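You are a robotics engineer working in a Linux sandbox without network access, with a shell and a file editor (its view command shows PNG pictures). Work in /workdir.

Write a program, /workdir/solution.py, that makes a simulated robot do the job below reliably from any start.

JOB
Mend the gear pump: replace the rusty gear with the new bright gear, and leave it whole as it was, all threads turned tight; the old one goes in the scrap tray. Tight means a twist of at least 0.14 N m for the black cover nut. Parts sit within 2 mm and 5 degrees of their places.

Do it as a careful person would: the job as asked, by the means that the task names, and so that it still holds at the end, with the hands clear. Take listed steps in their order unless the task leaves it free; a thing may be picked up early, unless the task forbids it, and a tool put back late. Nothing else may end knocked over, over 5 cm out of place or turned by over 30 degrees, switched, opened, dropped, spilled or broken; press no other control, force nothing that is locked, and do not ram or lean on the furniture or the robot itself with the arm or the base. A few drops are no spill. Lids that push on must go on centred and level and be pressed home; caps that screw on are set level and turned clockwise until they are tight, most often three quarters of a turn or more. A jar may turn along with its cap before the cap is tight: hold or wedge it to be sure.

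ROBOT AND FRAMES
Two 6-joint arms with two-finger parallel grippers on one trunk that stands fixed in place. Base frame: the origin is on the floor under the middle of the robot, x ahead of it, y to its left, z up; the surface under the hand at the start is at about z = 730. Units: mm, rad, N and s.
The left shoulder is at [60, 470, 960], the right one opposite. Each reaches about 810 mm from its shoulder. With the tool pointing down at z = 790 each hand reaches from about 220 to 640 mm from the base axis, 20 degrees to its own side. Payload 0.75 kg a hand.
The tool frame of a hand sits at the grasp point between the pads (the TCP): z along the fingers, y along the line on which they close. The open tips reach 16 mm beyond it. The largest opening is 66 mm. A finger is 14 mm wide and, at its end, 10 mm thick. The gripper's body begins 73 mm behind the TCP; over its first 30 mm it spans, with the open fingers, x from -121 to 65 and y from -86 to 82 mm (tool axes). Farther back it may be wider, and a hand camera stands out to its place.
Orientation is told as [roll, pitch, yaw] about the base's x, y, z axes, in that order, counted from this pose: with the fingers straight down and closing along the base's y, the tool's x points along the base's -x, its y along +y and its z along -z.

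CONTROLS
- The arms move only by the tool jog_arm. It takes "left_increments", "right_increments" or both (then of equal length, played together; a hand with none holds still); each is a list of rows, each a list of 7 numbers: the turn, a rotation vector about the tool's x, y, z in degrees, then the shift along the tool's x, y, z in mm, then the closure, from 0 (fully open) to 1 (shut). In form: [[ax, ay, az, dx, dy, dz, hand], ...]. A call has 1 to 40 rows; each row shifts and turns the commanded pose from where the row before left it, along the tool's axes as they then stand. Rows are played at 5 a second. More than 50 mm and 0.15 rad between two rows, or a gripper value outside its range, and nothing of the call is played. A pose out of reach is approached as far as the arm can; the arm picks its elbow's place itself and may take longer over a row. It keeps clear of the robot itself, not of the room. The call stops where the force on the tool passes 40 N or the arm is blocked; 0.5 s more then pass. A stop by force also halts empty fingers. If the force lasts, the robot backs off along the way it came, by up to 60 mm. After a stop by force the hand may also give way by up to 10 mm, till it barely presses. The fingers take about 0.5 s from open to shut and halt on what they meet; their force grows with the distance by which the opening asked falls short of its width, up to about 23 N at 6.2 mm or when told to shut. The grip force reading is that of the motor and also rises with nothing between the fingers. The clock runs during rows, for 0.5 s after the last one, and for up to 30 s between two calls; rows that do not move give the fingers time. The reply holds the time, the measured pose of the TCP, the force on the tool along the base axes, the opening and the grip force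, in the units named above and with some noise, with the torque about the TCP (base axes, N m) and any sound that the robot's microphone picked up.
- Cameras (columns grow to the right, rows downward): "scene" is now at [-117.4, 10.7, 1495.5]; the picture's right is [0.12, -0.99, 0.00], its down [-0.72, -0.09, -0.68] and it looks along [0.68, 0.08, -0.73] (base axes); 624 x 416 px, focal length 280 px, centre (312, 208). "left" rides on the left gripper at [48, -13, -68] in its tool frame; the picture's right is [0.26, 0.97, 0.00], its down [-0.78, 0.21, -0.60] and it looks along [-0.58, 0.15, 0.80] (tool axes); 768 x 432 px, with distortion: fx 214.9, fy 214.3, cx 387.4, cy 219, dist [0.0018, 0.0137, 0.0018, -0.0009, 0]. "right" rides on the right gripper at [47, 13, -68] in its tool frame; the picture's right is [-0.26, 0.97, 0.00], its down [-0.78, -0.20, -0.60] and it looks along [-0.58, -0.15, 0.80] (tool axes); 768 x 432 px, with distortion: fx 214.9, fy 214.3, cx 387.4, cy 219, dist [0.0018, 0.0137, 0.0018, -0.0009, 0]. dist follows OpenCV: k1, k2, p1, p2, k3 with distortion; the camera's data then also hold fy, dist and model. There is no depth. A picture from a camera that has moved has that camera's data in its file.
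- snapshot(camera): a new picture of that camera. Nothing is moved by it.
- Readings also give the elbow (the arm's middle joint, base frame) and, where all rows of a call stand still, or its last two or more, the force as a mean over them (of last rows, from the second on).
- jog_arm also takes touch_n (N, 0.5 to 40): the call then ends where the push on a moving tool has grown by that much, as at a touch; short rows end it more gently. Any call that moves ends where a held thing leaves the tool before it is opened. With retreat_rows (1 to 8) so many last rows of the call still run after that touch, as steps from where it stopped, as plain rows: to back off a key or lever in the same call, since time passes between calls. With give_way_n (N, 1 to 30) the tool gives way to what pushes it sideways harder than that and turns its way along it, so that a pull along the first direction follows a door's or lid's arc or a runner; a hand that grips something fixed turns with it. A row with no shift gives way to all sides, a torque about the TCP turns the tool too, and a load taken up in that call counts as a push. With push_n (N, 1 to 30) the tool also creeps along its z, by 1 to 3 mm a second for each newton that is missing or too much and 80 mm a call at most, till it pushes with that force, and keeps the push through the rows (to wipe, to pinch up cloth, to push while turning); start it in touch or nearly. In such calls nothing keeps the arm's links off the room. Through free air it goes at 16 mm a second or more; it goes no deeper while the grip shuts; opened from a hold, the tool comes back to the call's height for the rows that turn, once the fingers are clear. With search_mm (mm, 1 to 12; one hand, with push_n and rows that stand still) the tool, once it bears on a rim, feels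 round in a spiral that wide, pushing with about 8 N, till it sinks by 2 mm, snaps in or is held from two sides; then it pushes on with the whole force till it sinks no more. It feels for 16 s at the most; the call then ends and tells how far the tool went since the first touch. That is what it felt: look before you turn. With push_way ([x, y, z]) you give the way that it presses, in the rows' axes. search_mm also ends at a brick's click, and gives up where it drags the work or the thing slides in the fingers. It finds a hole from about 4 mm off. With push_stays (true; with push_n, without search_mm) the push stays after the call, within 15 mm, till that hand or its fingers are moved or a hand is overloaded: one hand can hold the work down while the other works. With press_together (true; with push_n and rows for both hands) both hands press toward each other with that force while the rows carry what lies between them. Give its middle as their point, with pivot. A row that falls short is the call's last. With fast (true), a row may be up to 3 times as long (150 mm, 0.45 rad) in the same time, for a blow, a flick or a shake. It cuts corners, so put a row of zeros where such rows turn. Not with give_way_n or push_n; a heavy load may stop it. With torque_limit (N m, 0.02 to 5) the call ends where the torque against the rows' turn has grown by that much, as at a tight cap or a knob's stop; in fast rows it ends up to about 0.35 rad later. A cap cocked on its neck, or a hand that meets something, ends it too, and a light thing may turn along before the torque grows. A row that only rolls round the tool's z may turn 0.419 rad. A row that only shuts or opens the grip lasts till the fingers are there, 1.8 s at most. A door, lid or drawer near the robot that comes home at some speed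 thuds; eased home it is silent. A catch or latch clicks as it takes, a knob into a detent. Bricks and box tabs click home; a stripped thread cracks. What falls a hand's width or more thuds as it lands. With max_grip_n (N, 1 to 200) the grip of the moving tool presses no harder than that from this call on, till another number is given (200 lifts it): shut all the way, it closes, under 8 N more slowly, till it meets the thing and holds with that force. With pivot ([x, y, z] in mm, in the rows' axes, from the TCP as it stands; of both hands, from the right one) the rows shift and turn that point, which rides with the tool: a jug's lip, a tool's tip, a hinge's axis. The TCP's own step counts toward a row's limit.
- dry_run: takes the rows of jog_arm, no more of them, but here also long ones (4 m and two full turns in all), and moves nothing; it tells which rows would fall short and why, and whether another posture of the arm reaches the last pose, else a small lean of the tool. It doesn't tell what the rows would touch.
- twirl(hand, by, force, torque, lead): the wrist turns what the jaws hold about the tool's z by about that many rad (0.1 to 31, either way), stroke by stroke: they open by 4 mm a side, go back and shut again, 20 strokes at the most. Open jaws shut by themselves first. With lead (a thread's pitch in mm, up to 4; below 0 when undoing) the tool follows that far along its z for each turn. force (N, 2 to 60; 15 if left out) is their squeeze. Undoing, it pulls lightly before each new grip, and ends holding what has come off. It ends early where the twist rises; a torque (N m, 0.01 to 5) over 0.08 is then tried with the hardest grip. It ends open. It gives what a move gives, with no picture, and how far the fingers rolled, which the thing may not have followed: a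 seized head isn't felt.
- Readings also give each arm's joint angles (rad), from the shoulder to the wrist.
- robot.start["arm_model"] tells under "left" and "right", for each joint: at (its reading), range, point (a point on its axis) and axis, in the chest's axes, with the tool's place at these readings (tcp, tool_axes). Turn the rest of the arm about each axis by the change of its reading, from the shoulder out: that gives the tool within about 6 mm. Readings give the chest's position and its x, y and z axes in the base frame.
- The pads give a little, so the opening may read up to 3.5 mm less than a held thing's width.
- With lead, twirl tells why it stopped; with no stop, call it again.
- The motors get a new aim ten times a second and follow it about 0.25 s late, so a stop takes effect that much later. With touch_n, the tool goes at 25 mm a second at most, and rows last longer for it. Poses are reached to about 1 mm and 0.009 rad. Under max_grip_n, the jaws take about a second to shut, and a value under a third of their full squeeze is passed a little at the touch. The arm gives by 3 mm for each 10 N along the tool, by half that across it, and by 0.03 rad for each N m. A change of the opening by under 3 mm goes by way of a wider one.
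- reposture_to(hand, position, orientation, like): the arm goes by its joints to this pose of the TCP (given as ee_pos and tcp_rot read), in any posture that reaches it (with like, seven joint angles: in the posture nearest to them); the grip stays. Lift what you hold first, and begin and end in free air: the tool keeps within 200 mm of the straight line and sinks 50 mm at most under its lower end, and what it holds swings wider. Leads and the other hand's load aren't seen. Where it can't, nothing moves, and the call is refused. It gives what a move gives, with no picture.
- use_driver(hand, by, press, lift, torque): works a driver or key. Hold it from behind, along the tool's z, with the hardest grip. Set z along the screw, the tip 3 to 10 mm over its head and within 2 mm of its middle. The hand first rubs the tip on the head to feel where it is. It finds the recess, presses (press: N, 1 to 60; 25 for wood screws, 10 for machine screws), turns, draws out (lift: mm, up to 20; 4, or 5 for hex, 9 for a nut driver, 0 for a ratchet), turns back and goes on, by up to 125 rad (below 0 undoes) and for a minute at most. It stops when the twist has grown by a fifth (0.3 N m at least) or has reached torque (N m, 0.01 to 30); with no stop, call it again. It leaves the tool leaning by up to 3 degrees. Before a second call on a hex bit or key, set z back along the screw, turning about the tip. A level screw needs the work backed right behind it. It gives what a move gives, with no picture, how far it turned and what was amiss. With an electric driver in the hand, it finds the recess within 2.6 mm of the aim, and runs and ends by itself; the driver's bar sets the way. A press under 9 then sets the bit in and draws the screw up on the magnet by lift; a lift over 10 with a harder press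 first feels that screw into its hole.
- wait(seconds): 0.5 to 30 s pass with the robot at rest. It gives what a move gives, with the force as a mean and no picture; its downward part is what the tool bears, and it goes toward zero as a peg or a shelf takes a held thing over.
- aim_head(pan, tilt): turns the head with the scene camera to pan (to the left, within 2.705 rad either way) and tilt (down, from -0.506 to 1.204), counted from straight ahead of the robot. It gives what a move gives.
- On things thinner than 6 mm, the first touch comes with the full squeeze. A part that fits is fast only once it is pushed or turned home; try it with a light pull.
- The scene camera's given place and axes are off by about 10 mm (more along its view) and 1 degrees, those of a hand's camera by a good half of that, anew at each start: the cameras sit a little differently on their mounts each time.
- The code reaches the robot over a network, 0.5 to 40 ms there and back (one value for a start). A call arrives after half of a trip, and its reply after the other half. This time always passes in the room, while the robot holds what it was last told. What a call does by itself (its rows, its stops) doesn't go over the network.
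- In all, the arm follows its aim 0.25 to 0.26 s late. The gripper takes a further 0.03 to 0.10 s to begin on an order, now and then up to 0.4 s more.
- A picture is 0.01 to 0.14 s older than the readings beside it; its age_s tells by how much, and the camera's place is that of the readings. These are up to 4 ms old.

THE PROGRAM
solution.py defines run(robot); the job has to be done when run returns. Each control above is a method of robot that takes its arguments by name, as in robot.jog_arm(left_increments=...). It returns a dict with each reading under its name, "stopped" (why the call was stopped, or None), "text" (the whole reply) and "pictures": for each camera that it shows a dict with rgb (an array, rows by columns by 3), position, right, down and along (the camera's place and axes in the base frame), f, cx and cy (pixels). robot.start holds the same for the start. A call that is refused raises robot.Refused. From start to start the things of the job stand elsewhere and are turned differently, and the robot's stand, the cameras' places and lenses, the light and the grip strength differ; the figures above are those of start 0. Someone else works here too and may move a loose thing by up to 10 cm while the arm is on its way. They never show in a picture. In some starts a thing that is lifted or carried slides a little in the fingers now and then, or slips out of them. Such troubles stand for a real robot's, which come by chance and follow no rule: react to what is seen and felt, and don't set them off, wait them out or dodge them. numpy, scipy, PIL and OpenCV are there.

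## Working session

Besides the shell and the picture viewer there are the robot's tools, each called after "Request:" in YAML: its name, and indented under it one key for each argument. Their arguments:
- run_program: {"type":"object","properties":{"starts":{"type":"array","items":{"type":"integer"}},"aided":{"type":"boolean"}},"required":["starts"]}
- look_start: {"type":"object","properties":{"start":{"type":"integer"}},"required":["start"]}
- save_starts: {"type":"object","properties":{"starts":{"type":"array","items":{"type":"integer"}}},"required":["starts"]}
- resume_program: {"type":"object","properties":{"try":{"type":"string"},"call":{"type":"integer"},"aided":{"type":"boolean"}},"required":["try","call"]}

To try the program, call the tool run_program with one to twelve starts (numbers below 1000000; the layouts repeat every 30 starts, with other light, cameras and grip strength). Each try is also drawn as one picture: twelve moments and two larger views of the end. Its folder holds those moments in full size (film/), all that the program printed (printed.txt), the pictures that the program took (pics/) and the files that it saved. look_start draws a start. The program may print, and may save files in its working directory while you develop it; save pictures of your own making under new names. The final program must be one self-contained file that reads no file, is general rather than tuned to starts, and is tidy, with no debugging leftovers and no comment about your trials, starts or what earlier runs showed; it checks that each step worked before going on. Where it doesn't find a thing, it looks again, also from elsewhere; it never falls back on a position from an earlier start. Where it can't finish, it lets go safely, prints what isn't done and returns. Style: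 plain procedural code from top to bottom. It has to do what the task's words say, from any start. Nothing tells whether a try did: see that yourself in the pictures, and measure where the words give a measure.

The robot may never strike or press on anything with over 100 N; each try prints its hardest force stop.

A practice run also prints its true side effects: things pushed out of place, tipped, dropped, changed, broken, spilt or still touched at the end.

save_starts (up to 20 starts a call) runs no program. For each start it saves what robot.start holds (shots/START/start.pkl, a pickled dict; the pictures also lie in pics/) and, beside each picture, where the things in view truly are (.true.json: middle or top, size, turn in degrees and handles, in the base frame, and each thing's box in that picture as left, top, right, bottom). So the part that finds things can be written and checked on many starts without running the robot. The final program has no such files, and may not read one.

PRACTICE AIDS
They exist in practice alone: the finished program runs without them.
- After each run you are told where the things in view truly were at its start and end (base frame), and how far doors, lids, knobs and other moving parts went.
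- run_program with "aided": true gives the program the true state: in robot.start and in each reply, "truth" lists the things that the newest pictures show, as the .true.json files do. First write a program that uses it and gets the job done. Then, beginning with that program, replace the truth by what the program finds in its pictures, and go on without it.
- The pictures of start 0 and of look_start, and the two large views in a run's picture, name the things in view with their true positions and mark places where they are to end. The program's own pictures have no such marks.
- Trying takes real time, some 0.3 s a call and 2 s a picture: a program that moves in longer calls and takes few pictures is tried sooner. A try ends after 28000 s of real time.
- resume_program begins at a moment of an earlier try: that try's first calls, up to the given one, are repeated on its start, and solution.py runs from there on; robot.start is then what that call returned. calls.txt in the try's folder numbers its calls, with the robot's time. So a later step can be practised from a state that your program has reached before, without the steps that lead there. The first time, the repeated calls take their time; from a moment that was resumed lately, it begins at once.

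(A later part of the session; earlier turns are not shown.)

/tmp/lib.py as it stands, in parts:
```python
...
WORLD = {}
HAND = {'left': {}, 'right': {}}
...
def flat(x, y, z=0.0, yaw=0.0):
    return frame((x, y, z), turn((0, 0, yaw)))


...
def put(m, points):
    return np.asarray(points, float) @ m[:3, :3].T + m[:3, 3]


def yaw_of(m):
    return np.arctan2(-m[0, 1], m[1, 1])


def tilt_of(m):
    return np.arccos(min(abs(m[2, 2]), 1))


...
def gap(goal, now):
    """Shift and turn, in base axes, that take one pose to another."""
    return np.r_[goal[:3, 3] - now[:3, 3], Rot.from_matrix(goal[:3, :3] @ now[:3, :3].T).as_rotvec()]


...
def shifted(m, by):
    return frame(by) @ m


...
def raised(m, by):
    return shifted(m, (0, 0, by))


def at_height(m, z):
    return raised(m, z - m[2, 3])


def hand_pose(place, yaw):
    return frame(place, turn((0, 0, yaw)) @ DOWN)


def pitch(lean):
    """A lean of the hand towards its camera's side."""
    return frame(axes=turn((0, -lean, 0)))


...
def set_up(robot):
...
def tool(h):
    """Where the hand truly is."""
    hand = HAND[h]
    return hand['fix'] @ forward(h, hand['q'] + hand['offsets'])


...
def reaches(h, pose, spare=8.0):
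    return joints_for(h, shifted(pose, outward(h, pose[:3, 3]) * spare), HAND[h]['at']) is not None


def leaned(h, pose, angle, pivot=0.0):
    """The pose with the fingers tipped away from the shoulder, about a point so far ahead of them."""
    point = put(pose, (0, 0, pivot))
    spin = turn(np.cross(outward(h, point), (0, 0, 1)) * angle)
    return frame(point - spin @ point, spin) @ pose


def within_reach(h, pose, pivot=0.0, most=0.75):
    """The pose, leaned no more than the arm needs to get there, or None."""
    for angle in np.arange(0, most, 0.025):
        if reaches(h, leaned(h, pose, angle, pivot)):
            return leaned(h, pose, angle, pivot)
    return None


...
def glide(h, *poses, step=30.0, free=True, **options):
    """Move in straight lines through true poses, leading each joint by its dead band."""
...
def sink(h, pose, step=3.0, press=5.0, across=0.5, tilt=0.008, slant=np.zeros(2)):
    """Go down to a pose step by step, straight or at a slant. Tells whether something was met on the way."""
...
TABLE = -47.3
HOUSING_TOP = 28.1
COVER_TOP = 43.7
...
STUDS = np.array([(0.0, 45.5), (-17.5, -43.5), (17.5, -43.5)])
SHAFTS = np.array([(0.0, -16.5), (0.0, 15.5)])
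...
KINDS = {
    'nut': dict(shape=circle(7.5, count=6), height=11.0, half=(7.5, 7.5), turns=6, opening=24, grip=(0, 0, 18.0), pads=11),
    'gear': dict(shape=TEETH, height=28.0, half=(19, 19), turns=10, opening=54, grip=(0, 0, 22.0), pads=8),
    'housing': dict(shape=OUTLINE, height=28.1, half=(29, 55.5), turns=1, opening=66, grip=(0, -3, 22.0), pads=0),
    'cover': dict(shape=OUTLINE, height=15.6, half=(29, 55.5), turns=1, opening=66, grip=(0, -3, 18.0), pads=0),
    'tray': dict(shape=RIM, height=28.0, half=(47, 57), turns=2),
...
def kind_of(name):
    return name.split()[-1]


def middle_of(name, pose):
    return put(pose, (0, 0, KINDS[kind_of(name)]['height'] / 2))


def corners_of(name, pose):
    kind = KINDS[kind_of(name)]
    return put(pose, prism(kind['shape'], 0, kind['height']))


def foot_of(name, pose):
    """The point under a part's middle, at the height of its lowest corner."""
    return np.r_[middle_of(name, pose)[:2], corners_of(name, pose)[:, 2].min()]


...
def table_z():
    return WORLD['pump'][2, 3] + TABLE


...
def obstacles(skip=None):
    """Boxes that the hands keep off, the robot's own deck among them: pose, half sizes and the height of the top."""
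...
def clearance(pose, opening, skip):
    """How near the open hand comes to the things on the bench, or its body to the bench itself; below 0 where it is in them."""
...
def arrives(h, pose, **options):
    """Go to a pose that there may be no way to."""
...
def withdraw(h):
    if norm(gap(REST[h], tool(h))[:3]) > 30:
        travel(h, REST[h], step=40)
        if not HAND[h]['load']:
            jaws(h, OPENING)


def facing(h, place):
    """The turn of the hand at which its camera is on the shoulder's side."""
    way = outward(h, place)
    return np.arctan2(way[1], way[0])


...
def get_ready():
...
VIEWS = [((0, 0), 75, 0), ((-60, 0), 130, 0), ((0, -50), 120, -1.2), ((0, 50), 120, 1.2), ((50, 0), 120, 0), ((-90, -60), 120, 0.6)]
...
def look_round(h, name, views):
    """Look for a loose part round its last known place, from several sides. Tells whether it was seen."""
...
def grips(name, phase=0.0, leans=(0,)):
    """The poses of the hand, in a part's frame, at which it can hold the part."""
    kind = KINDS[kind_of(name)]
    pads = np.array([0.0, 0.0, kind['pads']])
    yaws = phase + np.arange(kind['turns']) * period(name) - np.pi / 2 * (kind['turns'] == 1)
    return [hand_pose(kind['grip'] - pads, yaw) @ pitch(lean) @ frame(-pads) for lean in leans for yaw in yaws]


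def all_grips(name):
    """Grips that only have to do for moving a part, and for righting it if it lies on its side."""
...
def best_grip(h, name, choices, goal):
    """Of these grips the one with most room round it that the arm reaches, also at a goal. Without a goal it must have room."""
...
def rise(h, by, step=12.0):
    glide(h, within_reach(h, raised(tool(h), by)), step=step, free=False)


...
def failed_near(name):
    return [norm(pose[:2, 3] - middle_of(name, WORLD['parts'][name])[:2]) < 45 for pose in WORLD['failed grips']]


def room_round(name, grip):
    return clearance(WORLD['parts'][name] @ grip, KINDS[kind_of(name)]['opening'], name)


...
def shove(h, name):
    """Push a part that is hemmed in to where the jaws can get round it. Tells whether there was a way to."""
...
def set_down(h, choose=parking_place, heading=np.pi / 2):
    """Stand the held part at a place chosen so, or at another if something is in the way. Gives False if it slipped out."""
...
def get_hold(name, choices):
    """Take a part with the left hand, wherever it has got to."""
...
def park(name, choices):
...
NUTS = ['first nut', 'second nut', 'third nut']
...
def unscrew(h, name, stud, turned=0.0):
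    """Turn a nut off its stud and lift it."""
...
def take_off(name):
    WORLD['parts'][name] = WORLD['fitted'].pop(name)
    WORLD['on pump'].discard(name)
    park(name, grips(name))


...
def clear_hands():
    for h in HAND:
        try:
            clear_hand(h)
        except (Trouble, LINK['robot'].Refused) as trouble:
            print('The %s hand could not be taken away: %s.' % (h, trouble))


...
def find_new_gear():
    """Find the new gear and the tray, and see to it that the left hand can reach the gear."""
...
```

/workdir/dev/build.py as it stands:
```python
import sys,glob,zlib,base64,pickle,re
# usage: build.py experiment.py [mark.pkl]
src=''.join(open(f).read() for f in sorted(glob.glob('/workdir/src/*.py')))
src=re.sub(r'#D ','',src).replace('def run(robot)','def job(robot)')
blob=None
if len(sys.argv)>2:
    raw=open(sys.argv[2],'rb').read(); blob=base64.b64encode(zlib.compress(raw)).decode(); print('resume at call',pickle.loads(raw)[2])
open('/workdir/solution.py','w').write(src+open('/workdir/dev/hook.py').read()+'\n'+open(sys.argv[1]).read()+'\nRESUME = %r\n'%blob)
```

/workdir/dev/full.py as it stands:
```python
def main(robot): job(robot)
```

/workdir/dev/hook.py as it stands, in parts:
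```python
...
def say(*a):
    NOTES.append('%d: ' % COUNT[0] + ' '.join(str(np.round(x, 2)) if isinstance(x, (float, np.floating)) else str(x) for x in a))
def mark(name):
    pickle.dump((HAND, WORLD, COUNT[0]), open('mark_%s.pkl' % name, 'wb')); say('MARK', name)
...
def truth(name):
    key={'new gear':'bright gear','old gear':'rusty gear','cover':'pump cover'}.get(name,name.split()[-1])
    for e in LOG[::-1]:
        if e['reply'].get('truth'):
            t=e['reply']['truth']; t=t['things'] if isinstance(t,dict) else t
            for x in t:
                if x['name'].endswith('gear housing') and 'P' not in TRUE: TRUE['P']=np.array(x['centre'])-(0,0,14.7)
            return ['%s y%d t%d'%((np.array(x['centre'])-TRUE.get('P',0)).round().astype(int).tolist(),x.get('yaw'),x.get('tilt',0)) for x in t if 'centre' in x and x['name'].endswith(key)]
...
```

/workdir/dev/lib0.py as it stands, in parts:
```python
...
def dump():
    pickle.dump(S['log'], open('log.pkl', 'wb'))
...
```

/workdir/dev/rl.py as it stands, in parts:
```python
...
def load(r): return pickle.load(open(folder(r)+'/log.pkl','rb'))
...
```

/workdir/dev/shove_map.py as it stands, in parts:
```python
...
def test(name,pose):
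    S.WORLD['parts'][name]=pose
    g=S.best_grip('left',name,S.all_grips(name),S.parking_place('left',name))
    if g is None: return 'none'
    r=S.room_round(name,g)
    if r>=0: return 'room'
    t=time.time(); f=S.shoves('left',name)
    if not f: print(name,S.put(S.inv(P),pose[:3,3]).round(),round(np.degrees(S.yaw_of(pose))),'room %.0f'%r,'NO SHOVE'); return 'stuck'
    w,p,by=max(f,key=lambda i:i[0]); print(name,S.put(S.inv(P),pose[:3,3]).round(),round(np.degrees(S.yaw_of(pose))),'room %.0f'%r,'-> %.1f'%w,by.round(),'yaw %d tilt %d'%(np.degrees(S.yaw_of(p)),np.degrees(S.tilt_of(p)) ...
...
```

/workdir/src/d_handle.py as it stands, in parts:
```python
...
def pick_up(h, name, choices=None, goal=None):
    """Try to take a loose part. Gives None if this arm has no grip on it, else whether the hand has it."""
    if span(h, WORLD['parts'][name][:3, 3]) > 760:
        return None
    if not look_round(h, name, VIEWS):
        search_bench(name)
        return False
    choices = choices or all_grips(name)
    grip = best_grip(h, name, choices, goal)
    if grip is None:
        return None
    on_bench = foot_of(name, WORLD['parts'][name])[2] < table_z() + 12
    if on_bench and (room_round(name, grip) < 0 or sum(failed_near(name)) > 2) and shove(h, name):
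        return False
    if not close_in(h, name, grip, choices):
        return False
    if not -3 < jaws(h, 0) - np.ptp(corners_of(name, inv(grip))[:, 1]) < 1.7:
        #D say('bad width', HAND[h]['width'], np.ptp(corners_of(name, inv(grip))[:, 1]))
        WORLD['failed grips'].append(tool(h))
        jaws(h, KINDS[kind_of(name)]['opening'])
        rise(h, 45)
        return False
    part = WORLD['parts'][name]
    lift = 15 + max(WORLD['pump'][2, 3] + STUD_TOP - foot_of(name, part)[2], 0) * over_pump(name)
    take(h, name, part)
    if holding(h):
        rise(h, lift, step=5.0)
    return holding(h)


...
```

```bash
cd /workdir && python - <<'EOF'
import sys; sys.path.insert(0,'dev'); from ed import *
fun('d_handle','shoves','''
def drags(h, name):
    """Ways to draw a part clear with shut fingers on top of it, or in its pocket: the worth, the hand's first pose and the shift."""
    part, found = WORLD['parts'][name], []
    corners, start = corners_of(name, part), middle_of(name, part) + (0, 0, 16)
    if name == 'housing' and tilt_of(part) < 0.5:
        start = put(part, (*SHAFTS[1], 14)) + (0, 0, 16)
    else:
        start[2] += np.ptp(corners[:, 2]) / 2 if tilt_of(part) > 1.2 else KINDS[kind_of(name)]['height'] / 2
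    boxes = [(box, half) for box, half, top in obstacles(name) if top > corners[:, 2].min() + 3]
    hands = [within_reach(h, hand_pose(start, facing(h, start) + yaw), 16) for yaw in (0, 0.8, -0.8, 1.6, -1.6, 2.4, -2.4)]

    def gaps(by):
        return np.array([(abs(put(inv(box), corners + by)[:, :2]) - half).max(1).min() for box, half in boxes])

    def fits(pose, by):
        return pose is not None and clearance(shifted(pose, by), 0, name) > 2 and reaches(h, shifted(pose, by + (0, 0, 45)))

    for heading in yaw_of(part) + np.arange(12) * np.pi / 6:
        for length in (15, 30, 50, 70, 90):
            by = length * np.array([np.cos(heading), np.sin(heading), 0])
            pose = next((pose for pose in hands if fits(pose, 0 * by) and fits(pose, by)), None)
            if pose is None or (gaps(by) < np.minimum(gaps(0), 5) - 2).any():
                break
            WORLD['parts'][name] = shifted(part, by)
            grip = best_grip(h, name, all_grips(name), None)
            if grip is not None:
                found.append((min(room_round(name, grip), 14) - 15 * tilt_of(grip) - 0.08 * length, pose, by))
    WORLD['parts'][name] = part
    return found
''')
fun('d_handle','shove','''
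def drag(h, name, pose, by):
    if arrives(h, raised(pose, 35), width=0):
        pressing = sink(h, raised(pose, -8), across=1.0)
        if gap(pose, tool(h))[2] > -12:
            goal = at_height(shifted(pose, by + (not pressing) * 10 * by / norm(by)), tool(h)[2, 3] - 4 * pressing)
            glide(h, goal, step=4, free=False)
            #D say('dragged', name, by, pressing, gap(goal, tool(h)) * U, HAND[h]['force'])
            WORLD['failed grips'] = [other for other, near in zip(WORLD['failed grips'], failed_near(name)) if not near]
            WORLD['parts'][name] = shifted(WORLD['parts'][name], by)
        rise(h, 45)
''')
sub('d_handle','''    on_bench = foot_of(name, WORLD['parts'][name])[2] < table_z() + 12
    if on_bench and (room_round(name, grip) < 0 or sum(failed_near(name)) > 2) and shove(h, name):
        return False
''','''    hemmed_in = room_round(name, grip) < 0 or sum(failed_near(name)) > 2
    ways = drags(h, name) if hemmed_in and foot_of(name, WORLD['parts'][name])[2] < table_z() + 12 else []
    if ways:
        drag(h, name, *max(ways, key=lambda way: way[0])[1:])
        return False
''')
EOF
sed -i 's/S.shoves/S.drags/' dev/shove_map.py; timeout 550 python dev/shove_map.py; grep -n -E "^ *6(1[0-4]|3[6-9]|4[0-3]) " runs/036_start251/calls.txt | cut -c1-120
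```

```text
{'tray': array([-148., -147.,  -48.]), 'carton': array([  80., -132.,  -47.]), 'first nut': array([-127.,  250.,  -47.]), 'second nut': array([-89., 250., -47.]), 'third nut': array([-158.,  250.,  -47.]), 'cover': array([-121.,  176.,  -47.]), 'housing': array([-126.,   89.,  -47.]), 'old gear': array([-146., -147.,  -44.])}
housing [-127.  115.  -47.] 91 room -5 -> 11.6 [-15. -26.   0.] yaw -6 tilt 0 5.3s
shove
housing [-189.   44.  -47.] 166 room -24 NO SHOVE
housing [-184.   -3.  -47.] -158 room -13 NO SHOVE
housing [-172.   -6.  -47.] 165 room -8 NO SHOVE
housing [-38. 124. -47.] 104 room -2 -> -0.6 [-68. -16.   0.] yaw -41 tilt 0 1.4s
housing [-179.   41.  -47.] 10 room -27 NO SHOVE
housing [-176.   22.  -47.] -160 room -3 -> 8.4 [66. 24.  0.] yaw -155 tilt 0 6.4s
housing [-181.   68.  -47.] 163 room -12 NO SHOVE
housing [-189.   12.  -47.] 161 room -22 NO SHOVE
housing [ 85.   7. -47.] -1 room -12 NO SHOVE
housing [-176.   63.  -47.] 17 room -8 NO SHOVE
housing [-189.   33.  -47.] -177 room -27 NO SHOVE
housing [-176.   25.  -47.] 12 room -23 NO SHOVE
housing [-197.   53.  -47.] -175 room -28 NO SHOVE
housing [-193.   32.  -47.] -6 room -27 NO SHOVE
housing [-187.   79.  -47.] -16 room -22 NO SHOVE
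housing [-166.  -13.  -47.] 12 room -13 -> 7.5 [29.  6.  0.] yaw -155 tilt 0 5.4s
Counter({'room': 134, 'stuck': 13, 'shove': 3})
new gear [-185.  -64.  -47.] 148 room -3 NO SHOVE
new gear [ -25. -115.  -47.] 148 room -3 -> 5.1 [-50.   2.   0.] yaw -56 tilt 7 7.3s
new gear [ -19. -108.  -47.] 94 room -7 -> 7.1 [-50.  -4.   0.] yaw -10 tilt 7 5.3s
new gear [   3. -110.  -47.] 167 room -6 -> 1.3 [-67. -20.   0.] yaw 83 tilt 10 5.1s
new gear [ 77.   1. -47.] 143 room -15 -> 7.4 [ 4. 30.  0.] yaw -42 tilt 1 5.0s
new gear [-176.  -67.  -47.] 65 room -3 -> 8.4 [30. 63.  0.] yaw -159 tilt 0 3.1s
new gear [ 73. -72. -47.] -13 room -20 NO SHOVE
new gear [-182.  -68.  -47.] -154 room -3 NO SHOVE
new gear [-165.  122.  -47.] -21 room -1 -> 10.6 [ 19. -23.   0.] yaw -8 tilt 0 4.3s
new gear [ 84. -15. -47.] -90 room -4 -> 10.0 [ 0. 50.  0.] yaw -88 tilt 5 8.8s
new gear [ -28. -122.  -47.] -47 room -2 -> 10.0 [-48.  15.   0.] yaw -57 tilt 8 11.2s
new gear [ 89. -37. -47.] -35 room -16 -> 7.3 [ 6. 70.  0.] yaw 177 tilt 11 10.8s
new gear [ 71. -12. -47.] 165 room -13 -> 11.6 [ 8. 29.  0.] yaw -43 tilt 2 6.2s
new gear [ 74. -32. -47.] 163 room -9 -> 8.4 [20. 67.  0.] yaw -90 tilt 7 5.1s
new gear [ -23. -126.  -47.] 28 room -2 -> 5.4 [-50.   1.   0.] yaw -57 tilt 10 9.7s
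new gear [-156.  -64.  -47.] -176 room -1 -> 11.6 [25. 17.  0.] yaw -19 tilt 0 4.3s
new gear [ 75.  19. -47.] 76 room -0 -> 9.2 [10. 11.  0.] yaw -40 tilt 0 3.0s
Counter({'room': 133, 'shove': 14, 'stuck': 3})
610:610 901.7 s jog_arm
611:611 903.0 s jog_arm
612:612 904.8 s jog_arm
613:613 904.8 s snapshot
614:614 909.4 s jog_arm
636:636 930.8 s jog_arm
637:637 930.9 s snapshot
638:638 933.3 s jog_arm
639:639 933.4 s snapshot
640:640 934.9 s jog_arm
641:641 936.7 s jog_arm
642:642 939.1 s jog_arm
643:643 939.1 s snapshot
```

```bash
cd /workdir && python - <<'EOF'
import sys; sys.path.insert(0,'dev'); from ed import *
fun('d_handle','drags','''
def drags(h, name):
    """Ways to draw a part clear with shut fingers on top of it, or in its pocket: the worth, the hand's first pose and the shift."""
    part, found = WORLD['parts'][name], []
    corners = corners_of(name, part)
    if tilt_of(part) > 1.2:
        tip = np.r_[middle_of(name, part)[:2], corners[:, 2].max()]
    else:
        tip = put(part, (*SHAFTS[1], 14) if name == 'housing' else (0, 0, KINDS[kind_of(name)]['height']))
    boxes = [(box, half) for box, half, top in obstacles(name) if top > corners[:, 2].min() + 3]

    def gaps(by):
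        return np.array([(abs(put(inv(box), corners + by)[:, :2]) - half).max(1).min() for box, half in boxes])

    def fits(pose, by):
        return clearance(shifted(pose, by), 0, name) > 2 and reaches(h, shifted(pose, by + (0, 0, 45)))

    hands = [hand_pose(tip, k * np.pi / 4) @ pitch(lean) @ flat(0, 0, -16) for lean in (0, 0.3) for k in (0, -1, 1, -2, 2, -3, 3, 4)]
    hands = [pose for pose in hands if fits(pose, np.zeros(3))]
    for heading in yaw_of(part) + np.arange(12) * np.pi / 6:
        for length in (15, 30, 50, 70, 90):
            by = length * np.array([np.cos(heading), np.sin(heading), 0])
            pose = next((pose for pose in hands if fits(pose, by)), None)
            if pose is None or (gaps(by) < np.minimum(gaps(0), 5) - 2).any():
                break
            WORLD['parts'][name] = shifted(part, by)
            grip = best_grip(h, name, all_grips(name), None)
            if grip is not None:
                found.append((min(room_round(name, grip), 14) - 15 * tilt_of(grip) - 0.08 * length, pose, by))
    WORLD['parts'][name] = part
    return found
''')
EOF
timeout 550 python dev/shove_map.py
cat > dev/e23.py <<'EOF'
def main(robot):
    P = WORLD['pump']
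    WORLD['parts']['housing'] = P @ flat(-110, 90, TABLE, np.pi / 2); HAND['left']['load'] = None
    for h in HAND: HAND[h]['aim'] = HAND[h]['q'].copy(); HAND[h]['way'] = np.zeros(6)
    HAND['left']['closure'] = 0.0
    withdraw('left')
    get_hold('housing', grips('housing')); say('RESULT got', truth('housing'), truth('cover')); set_down('left')
    for name, by in (('cover', (30, -5, 0)), ('cover', (-30, 0, 0)), ('first nut', (0, 30, 0)), ('housing', (0, -30, 0)), ('old gear', (0, 15, 0)), ('cover', (0, -20, 0))):
        look_round('left', name, VIEWS); a = truth(name)
        ways = drags('left', name)
        if not ways: say('RESULT no ways', name); continue
        drag('left', name, *min(ways, key=lambda w: norm(w[2] - by))[1:])
        look_round('left', name, VIEWS); say('RESULT', name, a, truth(name))
    clear_hands()
EOF
python - <<'EOF'
import pickle
H,W,n=pickle.load(open('/workdir/runs/036_start251/mark_gear_in.pkl','rb')); pickle.dump((H,W,642),open('/tmp/m.pkl','wb'))
EOF
python dev/build.py dev/e23.py /tmp/m.pkl
```

```text
{'tray': array([-148., -147.,  -48.]), 'carton': array([  80., -132.,  -47.]), 'first nut': array([-127.,  250.,  -47.]), 'second nut': array([-89., 250., -47.]), 'third nut': array([-158.,  250.,  -47.]), 'cover': array([-121.,  176.,  -47.]), 'housing': array([-126.,   89.,  -47.]), 'old gear': array([-146., -147.,  -44.])}
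housing [-127.  115.  -47.] 91 room -5 -> 11.6 [-15. -26.   0.] yaw 0 tilt 0 5.2s
shove
housing [-189.   44.  -47.] 166 room -24 -> 7.8 [67. 19.  0.] yaw 180 tilt 0 6.5s
housing [-184.   -3.  -47.] -158 room -13 -> 6.8 [55. 71.  0.] yaw 180 tilt 0 6.0s
housing [-172.   -6.  -47.] 165 room -8 -> 9.0 [29.  8.  0.] yaw 180 tilt 0 8.2s
housing [-38. 124. -47.] 104 room -2 -> -0.6 [-68. -16.   0.] yaw -45 tilt 0 1.6s
housing [-179.   41.  -47.] 10 room -27 -> 8.4 [54. 45.  0.] yaw 180 tilt 0 5.1s
housing [-176.   22.  -47.] -160 room -3 -> 8.4 [66. 24.  0.] yaw 180 tilt 0 5.1s
housing [-181.   68.  -47.] 163 room -12 -> 10.0 [ 48. -15.   0.] yaw 180 tilt 0 4.4s
housing [-189.   12.  -47.] 161 room -22 -> 8.4 [53. 46.  0.] yaw 180 tilt 0 3.9s
housing [ 85.   7. -47.] -1 room -12 -> 4.2 [44. 24.  0.] yaw -90 tilt 17 6.0s
housing [-176.   63.  -47.] 17 room -8 -> 10.0 [48. 14.  0.] yaw 180 tilt 0 5.0s
housing [-189.   33.  -47.] -177 room -27 -> 6.8 [75. 50.  0.] yaw 180 tilt 0 5.3s
housing [-176.   25.  -47.] 12 room -23 -> 8.4 [52. 47.  0.] yaw 180 tilt 0 7.3s
housing [-197.   53.  -47.] -175 room -28 -> 8.4 [ 63. -30.   0.] yaw 180 tilt 0 6.3s
housing [-193.   32.  -47.] -6 room -27 -> 8.4 [64. 28.  0.] yaw 180 tilt 0 7.4s
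housing [-187.   79.  -47.] -16 room -22 -> 10.0 [ 48. -14.   0.] yaw 180 tilt 0 4.2s
housing [-166.  -13.  -47.] 12 room -13 -> 7.5 [29.  6.  0.] yaw 0 tilt 0 7.4s
Counter({'room': 134, 'shove': 16})
new gear [-185.  -64.  -47.] 148 room -3 -> 8.4 [37. 59.  0.] yaw 180 tilt 0 5.5s
new gear [ -25. -115.  -47.] 148 room -3 -> 5.1 [-50.   2.   0.] yaw 0 tilt 17 5.2s
new gear [ -19. -108.  -47.] 94 room -7 -> 7.1 [-50.  -4.   0.] yaw 0 tilt 17 6.7s
new gear [   3. -110.  -47.] 167 room -6 -> 1.3 [-67. -20.   0.] yaw 0 tilt 17 2.6s
new gear [ 77.   1. -47.] 143 room -15 -> 7.4 [ 4. 30.  0.] yaw 0 tilt 0 4.0s
new gear [-176.  -67.  -47.] 65 room -3 -> 8.4 [30. 63.  0.] yaw 180 tilt 0 4.6s
new gear [ 73. -72. -47.] -13 room -20 NO SHOVE
new gear [-182.  -68.  -47.] -154 room -3 -> 10.0 [28. 41.  0.] yaw 180 tilt 0 5.1s
new gear [-165.  122.  -47.] -21 room -1 -> 10.6 [ 19. -23.   0.] yaw 0 tilt 0 6.7s
new gear [ 84. -15. -47.] -90 room -4 NO SHOVE
new gear [ -28. -122.  -47.] -47 room -2 -> 10.0 [-48.  15.   0.] yaw 0 tilt 17 7.2s
new gear [ 89. -37. -47.] -35 room -16 NO SHOVE
new gear [ 71. -12. -47.] 165 room -13 NO SHOVE
new gear [ 74. -32. -47.] 163 room -9 NO SHOVE
new gear [ -23. -126.  -47.] 28 room -2 NO SHOVE
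new gear [-156.  -64.  -47.] -176 room -1 -> 11.6 [25. 17.  0.] yaw 0 tilt 0 6.4s
new gear [ 75.  19. -47.] 76 room -0 -> 9.2 [10. 11.  0.] yaw 0 tilt 0 8.9s
Counter({'room': 133, 'shove': 11, 'stuck': 6})
resume at call 642
```

Request:
resume_program:
  try: "036_start251"
  call: 642
  aided: true

```text
start 251: the program ran to its end; ended at 1206 s after 64 calls; force stops 6, the hardest at 52 N; side effects: none; picture: runs/037_start251/film.png
truly, at the start (base frame, mm): bright gear middle [506.0, -58.0, 764.0], turned -72.0 degrees; blue gear housing middle [425.0, 70.0, 792.0], turned -90.0 degrees; gold pump cover middle [425.0, 70.0, 814.0], turned -90.0 degrees; black cover nut middle [425.0, 116.0, 827.0], turned -90.0 degrees; black cover nut middle [407.0, 27.0, 827.0], turned -90.0 degrees; black cover nut middle [442.0, 27.0, 827.0], turned -90.0 degrees; scrap tray top [277.0, -77.0, 734.0], turned -80.0 degrees; scrap tray middle [277.0, -77.0, 744.0], turned -80.0 degrees; gear carton middle [506.0, -58.0, 740.0], turned -72.0 degrees; forged piston middle [315.0, -341.0, 791.0], turned -90.0 degrees; yellow nut driver middle [495.0, 230.0, 804.0], turned -90.0 degrees; gear pump leaflet middle [693.0, 99.0, 863.0], turned -99.0 degrees
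truly, at the end (base frame, mm): bright gear middle [303.0, 13.0, 744.0], turned 1.0 degrees; blue gear housing middle [424.0, 71.0, 792.0], turned -90.0 degrees; gold pump cover middle [424.0, 71.0, 814.0], turned -90.0 degrees; black cover nut middle [301.0, 319.0, 735.0], turned 30.0 degrees; black cover nut middle [262.0, 327.0, 735.0], turned 30.0 degrees; scrap tray top [277.0, -77.0, 734.0], turned -80.0 degrees; gear carton middle [507.0, -58.0, 740.0], turned -72.0 degrees; black guide plate middle [293.0, 478.0, 764.0], turned -90.0 degrees; forged piston middle [315.0, -341.0, 791.0], turned -90.0 degrees; rocker stud middle [285.0, 538.0, 761.0], turned 90.0 degrees; scrap tray middle [277.0, -77.0, 744.0], turned -80.0 degrees; rocker stud middle [285.0, 574.0, 761.0], turned 90.0 degrees; yellow nut driver middle [495.0, 230.0, 804.0], turned -90.0 degrees; silver spring retainer middle [285.0, 615.0, 758.0], turned 90.0 degrees; gear pump leaflet middle [693.0, 99.0, 863.0], turned -99.0 degrees; red pin button middle [315.0, -447.0, 747.0], turned 90.0 degrees
t):
  File "solution.py", line 2139, in run
    main(robot)
    ~~~~^^^^^^^
  File "solution.py", line 2164, in main
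    get_hold('housing', grips('housing')); say('RESULT got', truth('housing'), truth('cover')); set_down('left')
    ~~~~~~~~^^^^^^^^^^^^^^^^^^^^^^^^^^^^^
  File "solution.py", line 1666, in get_hold
    got = pick_up('left', name, choices)
  File "solution.py", line 1562, in pick_up
    search_bench(name)
    ~~~~~~~~~~~~^^^^^^
  File "solution.py", line 1388, in search_bench
    raise Trouble('the %s is not to be seen' % name)
<run_path>.Trouble: the housing is not to be seen

calls 706 cpu 145
```

```bash
cd /workdir && cat > dev/e23.py <<'EOF'
def main(robot):
    set_up(robot); get_ready(); find_new_gear(); pump = WORLD['pump']
    seats = {'housing': pump, 'cover': raised(pump, HOUSING_TOP)}
    WORLD['fitted'].update(seats, **{name: pump @ flat(*stud, COVER_TOP) for name, stud in zip(NUTS, STUDS)})
    for name, stud in zip(NUTS, STUDS):
        unscrew('left', name, stud); park(name, grips(name))
    take_off('cover'); take_off('housing'); mark('open')
    def pull(name, by):
        look_round('left', name, VIEWS); a = truth(name)
        ways = drags('left', name)
        if not ways: return say('RESULT no ways', name)
        w = min(ways, key=lambda w: norm(w[2] - by)); drag('left', name, *w[1:])
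        look_round('left', name, VIEWS); say('RESULT', name, w[2], a, truth(name))
    pull('cover', (30, -5, 0)); pull('cover', (-30, 0, 0)); pull('first nut', (0, 30, 0)); pull('new gear', (30, 0, 0)); pull('housing', (0, -30, 0))
    for mover, other in (('housing', 'cover'), ('cover', 'housing')):
        look_round('left', mover, VIEWS); part = WORLD['parts'][mover]; o = WORLD['parts'][other]
        by = np.r_[(o[:3, 3] - part[:3, 3])[:2], 0]; by[1] -= np.sign(by[1]) * 57
        tip = put(part, (*SHAFTS[1], 14) if mover == 'housing' else (0, 0, 15.6))
        drag('left', mover, hand_pose(tip + (0, 0, 16), 0), by); say('RESULT pushed together', truth(mover), truth(other))
        get_hold(mover, grips(mover)); say('RESULT got', truth(mover), truth(other)); set_down('left')
    clear_hands()
EOF
python dev/build.py dev/e23.py
```

```text
(no output)
```

Request:
run_program:
  starts: [281,274,290]
  aided: true

```text
start 281: the program ran to its end; ended at 1114 s after 764 calls; force stops 0; side effects: none; picture: runs/038_start281/film.png
truly, at the start (base frame, mm): bright gear middle [506.0, -58.0, 764.0], turned -72.0 degrees; blue gear housing middle [425.0, 70.0, 792.0], turned -90.0 degrees; gold pump cover middle [425.0, 70.0, 814.0], turned -90.0 degrees; black cover nut middle [425.0, 116.0, 827.0], turned -90.0 degrees; black cover nut middle [407.0, 27.0, 827.0], turned -90.0 degrees; black cover nut middle [442.0, 27.0, 827.0], turned -90.0 degrees; scrap tray top [277.0, -77.0, 734.0], turned -80.0 degrees; yellow nut driver middle [495.0, 230.0, 804.0], turned -90.0 degrees; scrap tray middle [277.0, -77.0, 744.0], turned -80.0 degrees; forged piston middle [315.0, -341.0, 791.0], turned -90.0 degrees; gear carton middle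 [506.0, -58.0, 740.0], turned -72.0 degrees; black guide plate middle [293.0, 478.0, 764.0], turned -90.0 degrees; gear pump leaflet middle [693.0, 99.0, 863.0], turned -99.0 degrees; red pin button middle [315.0, -447.0, 747.0], turned 90.0 degrees
truly, at the end (base frame, mm): bright gear middle [425.0, 86.0, 792.0], turned -91.0 degrees; bright gear middle [282.0, 39.0, 744.0], turned -10.0 degrees; blue gear housing middle [301.0, 155.0, 744.0], turned 0.0 degrees; gold pump cover middle [306.0, 249.0, 737.0], turned 0.0 degrees; black cover nut middle [301.0, 345.0, 735.0], turned 30.0 degrees; black cover nut middle [335.0, 320.0, 735.0], turned 30.0 degrees; black cover nut middle [266.0, 321.0, 735.0], turned 30.0 degrees; rusty gear middle [425.0, 54.0, 792.0], turned -73.0 degrees; scrap tray top [277.0, -77.0, 734.0], turned -80.0 degrees; forged piston middle [315.0, -341.0, 791.0], turned -90.0 degrees; black guide plate middle [293.0, 478.0, 764.0], turned -90.0 degrees; red pin button middle [315.0, -447.0, 747.0], turned 90.0 degrees; steel wrist pin middle [315.0, -495.0, 769.0], turned 90.0 degrees; rocker stud middle [285.0, 538.0, 761.0], turned 90.0 degrees; rocker stud middle [285.0, 574.0, 761.0], turned 90.0 degrees; silver spring retainer middle [285.0, 615.0, 758.0], turned 90.0 degrees
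calls 764 cpu 151

start 274: the program ran to its end; ended at 1109 s after 779 calls; force stops 0; side effects: none; picture: runs/038_start274/film.png
truly, at the start (base frame, mm): bright gear middle [417.0, -73.0, 764.0], turned -78.0 degrees; blue gear housing middle [475.0, 120.0, 792.0], turned -90.0 degrees; gold pump cover middle [475.0, 120.0, 814.0], turned -90.0 degrees; black cover nut middle [475.0, 166.0, 827.0], turned -90.0 degrees; black cover nut middle [457.0, 77.0, 827.0], turned -90.0 degrees; black cover nut middle [492.0, 77.0, 827.0], turned -90.0 degrees; scrap tray top [575.0, -168.0, 734.0], turned -12.0 degrees; gear carton middle [417.0, -73.0, 740.0], turned -78.0 degrees; forged piston middle [365.0, -291.0, 791.0], turned -90.0 degrees; scrap tray middle [575.0, -168.0, 744.0], turned -12.0 degrees; yellow nut driver middle [545.0, 280.0, 804.0], turned -90.0 degrees; red pin button middle [365.0, -397.0, 747.0], turned 90.0 degrees; steel wrist pin middle [365.0, -445.0, 769.0], turned 90.0 degrees
truly, at the end (base frame, mm): bright gear middle [475.0, 136.0, 792.0], turned -90.0 degrees; bright gear middle [291.0, -59.0, 744.0], turned -117.0 degrees; blue gear housing middle [354.0, 202.0, 744.0], turned 1.0 degrees; gold pump cover middle [358.0, 298.0, 737.0], turned 0.0 degrees; black cover nut middle [353.0, 390.0, 735.0], turned 30.0 degrees; black cover nut middle [313.0, 370.0, 735.0], turned 30.0 degrees; black cover nut middle [390.0, 369.0, 735.0], turned 30.0 degrees; rusty gear middle [475.0, 104.0, 792.0], turned -72.0 degrees; scrap tray top [575.0, -168.0, 734.0], turned -12.0 degrees; forged piston middle [365.0, -291.0, 791.0], turned -90.0 degrees; steel wrist pin middle [365.0, -445.0, 769.0],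 turned 90.0 degrees; red pin button middle [365.0, -397.0, 747.0], turned 90.0 degrees; black guide plate middle [343.0, 528.0, 764.0], turned -90.0 degrees; rocker stud middle [335.0, 588.0, 761.0], turned 90.0 degrees; rocker stud middle [335.0, 624.0, 761.0], turned 90.0 degrees; yellow nut driver middle [545.0, 280.0, 804.0], turned -90.0 degrees
calls 779 cpu 143

start 290: the program ran to its end; ended at 990 s after 692 calls; force stops 0; side effects: none; picture: runs/038_start290/film.png
truly, at the start (base frame, mm): bright gear middle [439.0, -98.0, 764.0], turned -117.0 degrees; blue gear housing middle [425.0, 70.0, 792.0], turned -90.0 degrees; gold pump cover middle [425.0, 70.0, 814.0], turned -90.0 degrees; black cover nut middle [425.0, 116.0, 827.0], turned -90.0 degrees; black cover nut middle [407.0, 27.0, 827.0], turned -90.0 degrees; black cover nut middle [442.0, 27.0, 827.0], turned -90.0 degrees; scrap tray top [310.0, -70.0, 734.0], turned -128.0 degrees; yellow nut driver middle [495.0, 230.0, 804.0], turned -90.0 degrees; scrap tray middle [310.0, -70.0, 744.0], turned -128.0 degrees; gear carton middle [439.0, -98.0, 740.0], turned -117.0 degrees; forged piston middle [315.0, -341.0, 791.0], turned -90.0 degrees; gear pump leaflet middle [666.0, 36.0, 863.0], turned -94.0 degrees; black guide plate middle [293.0, 478.0, 764.0], turned -90.0 degrees; rocker stud middle [285.0, 538.0, 761.0], turned 90.0 degrees
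truly, at the end (base frame, mm): bright gear middle [425.0, 86.0, 792.0], turned -90.0 degrees; bright gear middle [286.0, 39.0, 744.0], turned -112.0 degrees; blue gear housing middle [301.0, 151.0, 744.0], turned 0.0 degrees; gold pump cover middle [306.0, 246.0, 737.0], turned 1.0 degrees; black cover nut middle [305.0, 342.0, 735.0], turned 30.0 degrees; black cover nut middle [264.0, 318.0, 735.0], turned 30.0 degrees; black cover nut middle [339.0, 318.0, 735.0], turned 31.0 degrees; rusty gear middle [425.0, 54.0, 792.0], turned -72.0 degrees; scrap tray top [310.0, -70.0, 734.0], turned -128.0 degrees; forged piston middle [315.0, -341.0, 791.0], turned -90.0 degrees; black guide plate middle [293.0, 478.0, 764.0], turned -90.0 degrees; red pin button middle [315.0, -447.0, 747.0], turned 90.0 degrees; steel wrist pin middle [315.0, -495.0, 769.0], turned 90.0 degrees; rocker stud middle [285.0, 538.0, 761.0], turned 90.0 degrees; rocker stud middle [285.0, 574.0, 761.0], turned 90.0 degrees; silver spring retainer middle [285.0, 615.0, 758.0], turned 90.0 degrees
calls 692 cpu 106
```

```bash
cd /workdir; for s in 281 274 290; do echo == $s; grep -E "RESULT|dragged|LOST" runs/038_start$s/notes.txt | cut -c1-200; done
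```

```text
== 281
449: dragged cover [30.   -0.55  0.  ] True [-1.61  3.29 -3.57  0.31  0.52 -0.3 ] [-6.9  2.   9.7]
452: RESULT cover [30.   -0.55  0.  ] ['[-120, 177, -40] y-1 t0'] ['[-97, 175, -40] y-1 t0']
470: dragged cover [-30.     0.47   0.  ] True [-4.99  3.4  -4.21  0.57  1.09 -0.02] [ 6.1 -3.2  1.4]
473: RESULT cover [-30.     0.47   0.  ] ['[-97, 175, -40] y-1 t0'] ['[-113, 171, -40] y-1 t0']
491: dragged first nut [-0.22 30.    0.  ] True [-2.81  4.42 -4.2   0.77  0.79  0.38] [ 2.2 -5.4  7.5]
494: RESULT first nut [-0.22 30.    0.  ] ['[-127, 251, -42] y30 t0', '[-90, 250, -42] y30 t0', '[-159, 251, -42] y30 t0'] ['[-124, 275, -42] y30 t0', '[-90, 250, -42] y30 t0', '[-159, 251, -42] y30 t
511: dragged new gear [29.61  4.84  0.  ] True [-1.71  2.17 -3.52  0.15  0.29  0.21] [-4.3  4.8  2.1]
514: RESULT new gear [29.61  4.84  0.  ] ['[0, 16, 15] y-91 t0', '[-147, -32, -33] y-9 t0'] ['[0, 16, 15] y-91 t0', '[-143, -31, -33] y-10 t0']
537: dragged housing [  0.14 -30.     0.  ] False [-2.71  3.31 -1.38  0.41  0.41 -0.26] [-1.9  6.3  2.4]
540: RESULT housing [  0.14 -30.     0.  ] ['[-128, 89, -33] y0 t0'] ['[-125, 59, -33] y12 t0']
561: dragged housing [11.92 56.25  0.  ] False [ 2.12  1.25 -1.    0.33 -0.49  0.09] [ 2.4 -4.6 -2.8]
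562: RESULT pushed together ['[-116, 110, -33] y-11 t0'] ['[-113, 173, -40] y-3 t0']
644: dragged housing [-19.74 -22.59   0.  ] False [ 0.94 -0.95  1.58 -0.22 -0.    0.1 ] [-1.9  5.   0.9]
667: RESULT got ['[-138, 86, -20] y1 t0'] ['[-113, 173, -40] y-3 t0']
702: dragged cover [-11.55 -29.8    0.  ] True [-2.49  2.61 -4.01  0.49  0.46  0.02] [-1.7  6.2 12.7]
703: RESULT pushed together ['[-120, 145, -40] y2 t0'] ['[-124, 85, -33] y0 t0']
723: dragged cover [-1.23 29.97  0.  ] True [-0.81  6.96 -4.29  1.17  0.76  0.11] [ 1.8 -6.7  2.4]
744: RESULT got ['[-120, 170, -29] y1 t1'] ['[-124, 85, -33] y0 t0']
== 274
464: dragged cover [30.   -0.01  0.  ] True [-0.04  3.48 -4.53  0.39  0.26  0.26] [-8.7  2.3 12. ]
467: RESULT cover [30.   -0.01  0.  ] ['[-117, 177, -40] y0 t0'] ['[-88, 174, -40] y-1 t0']
485: dragged cover [-30.     0.32   0.  ] True [-1.87  1.64 -3.64  0.26  0.4   0.19] [ 6.5 -1.9 -1.2]
488: RESULT cover [-30.     0.32   0.  ] ['[-88, 174, -40] y-1 t0'] ['[-113, 172, -40] y0 t0']
506: dragged first nut [-0.48 30.    0.  ] True [-3.7   3.2  -4.48  0.4   1.14  0.1 ] [ 2.8 -4.1  6.1]
509: RESULT first nut [-0.48 30.    0.  ] ['[-125, 247, -42] y30 t0', '[-162, 250, -42] y30 t0', '[-85, 249, -42] y30 t0'] ['[-122, 270, -42] y30 t0', '[-162, 250, -42] y30 t0', '[-85, 249, -42] y30 t
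526: dragged new gear [29.56  5.13  0.  ] True [ 0.61  3.17 -3.52  0.32 -0.25  0.29] [-5.6 10.6  3.9]
529: RESULT new gear [29.56  5.13  0.  ] ['[-198, -179, -33] y-116 t0'] ['[-184, -179, -33] y-117 t0']
551: dragged housing [ -0.02 -30.     0.  ] False [ 0.27 -0.93  0.59 -0.32 -0.19  0.14] [-3.1  5.3  2.2]
554: RESULT housing [ -0.02 -30.     0.  ] ['[-126, 88, -33] y0 t0'] ['[-128, 61, -33] y15 t0']
575: dragged housing [14.39 54.04  0.  ] False [-0.78  3.74 -1.85  0.37  0.1  -0.49] [ 3.1 -4.5 -3.2]
576: RESULT pushed together ['[-114, 108, -33] y-9 t0'] ['[-113, 172, -40] y-1 t0']
660: dragged housing [-18.9 -23.3   0. ] False [-2.09  0.33  0.34 -0.28  0.34 -0.2 ] [-2.5  4.1  2.8]
683: RESULT got ['[-135, 89, -21] y2 t1'] ['[-112, 172, -40] y-1 t0']
717: dragged cover [ -9.64 -29.19   0.  ] True [-5.26  0.48 -4.23  0.47  0.81  0.04] [-2.4  6.8  9. ]
718: RESULT pushed together ['[-116, 141, -40] y1 t0'] ['[-121, 84, -33] y1 t0']
738: dragged cover [-0.99 49.99  0.  ] True [-2.74  5.14 -4.64  0.62  0.98  0.21] [ 3.2 -4.4  2.3]
759: RESULT got ['[-115, 182, -27] y-2 t1'] ['[-121, 82, -33] y1 t0']
== 290
434: dragged cover [30.   -0.01  0.  ] True [-1.63  3.78 -4.04  0.37  0.55 -0.05] [-7.6  2.5  9.6]
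437: RESULT cover [30.   -0.01  0.  ] ['[-118, 176, -40] y1 t0'] ['[-86, 172, -40] y0 t0']
455: dragged cover [-30.     0.35   0.  ] True [-6.25  3.27 -3.98  1.08  1.3   0.24] [ 5.9 -2.2  1.3]
458: RESULT cover [-30.     0.35   0.  ] ['[-86, 172, -40] y0 t0'] ['[-108, 168, -40] y0 t0']
477: dragged first nut [-0.06 30.    0.  ] True [-4.65  6.53 -4.08  0.78  1.19 -0.05] [ 2.7 -5.4  6.4]
480: RESULT first nut [-0.06 30.    0.  ] ['[-124, 248, -42] y30 t0', '[-161, 248, -42] y30 t0', '[-86, 248, -42] y31 t0'] ['[-120, 272, -42] y30 t0', '[-161, 248, -42] y30 t0', '[-86, 248, -42] y31 t
498: dragged new gear [29.    7.67  0.  ] True [ 0.44  2.86 -3.55 -0.05  0.23  0.25] [-4.3  5.   3.8]
501: RESULT new gear [29.    7.67  0.  ] ['[0, 16, 15] y-90 t0', '[-148, -28, -33] y-111 t0'] ['[0, 16, 15] y-90 t0', '[-139, -31, -33] y-112 t0']
523: dragged housing [ -0.12 -30.     0.  ] False [-0.15 -0.64  0.12 -0.33  0.01 -0.17] [-2.6  5.9  1.9]
526: RESULT housing [ -0.12 -30.     0.  ] ['[-127, 88, -33] y0 t0'] ['[-128, 61, -33] y14 t0']
547: dragged housing [21.25 50.37  0.  ] False [ 1.97  1.97  0.53 -0.02 -0.29  0.09] [ 2.5 -4.  -3.2]
548: RESULT pushed together ['[-109, 108, -33] y-8 t0'] ['[-108, 170, -40] y-2 t0']
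570: dragged housing [-18.59 -23.54   0.  ] False [-2.03  0.5  -0.96  0.13  0.35 -0.11] [-2.1  4.1  1.8]
594: RESULT got ['[-129, 83, -21] y4 t0'] ['[-108, 170, -40] y-2 t0']
629: dragged cover [-17.08 -31.35   0.  ] True [-2.62  1.76 -3.95  0.27  0.41 -0.01] [-2.5  5.6  7.1]
630: RESULT pushed together ['[-118, 150, -40] y1 t0'] ['[-124, 81, -33] y0 t0']
651: dragged cover [-0. 30.  0.] True [-0.47  2.35 -3.55  0.27  0.48  0.16] [ 2.6 -7.   1. ]
671: RESULT got ['[-119, 180, -27] y0 t1'] ['[-124, 81, -33] y0 t0']
```

```bash
cd /workdir && python - <<'EOF'
import sys; sys.path.insert(0,'dev'); from ed import *
sub('d_handle',"""    hands = [pose for pose in hands if fits(pose, np.zeros(3))]
""","""    hands = [pose for pose in hands + [leaned(h, pose, 0.2, 16) for pose in hands[:8]] if fits(pose, np.zeros(3))]
""")
sub('d_handle',"""tool(h)[2, 3] - 4 * pressing)""","""tool(h)[2, 3] - 5 * pressing)""")
EOF
timeout 550 python dev/shove_map.py | grep -E "NO SHOVE|Counter"; cp -r src /tmp/src_038; python dev/build.py dev/full.py
```

```text
Counter({'room': 134, 'shove': 16})
new gear [ 73. -72. -47.] -13 room -20 NO SHOVE
new gear [ 71. -12. -47.] 165 room -13 NO SHOVE
Counter({'room': 133, 'shove': 15, 'stuck': 2})
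```

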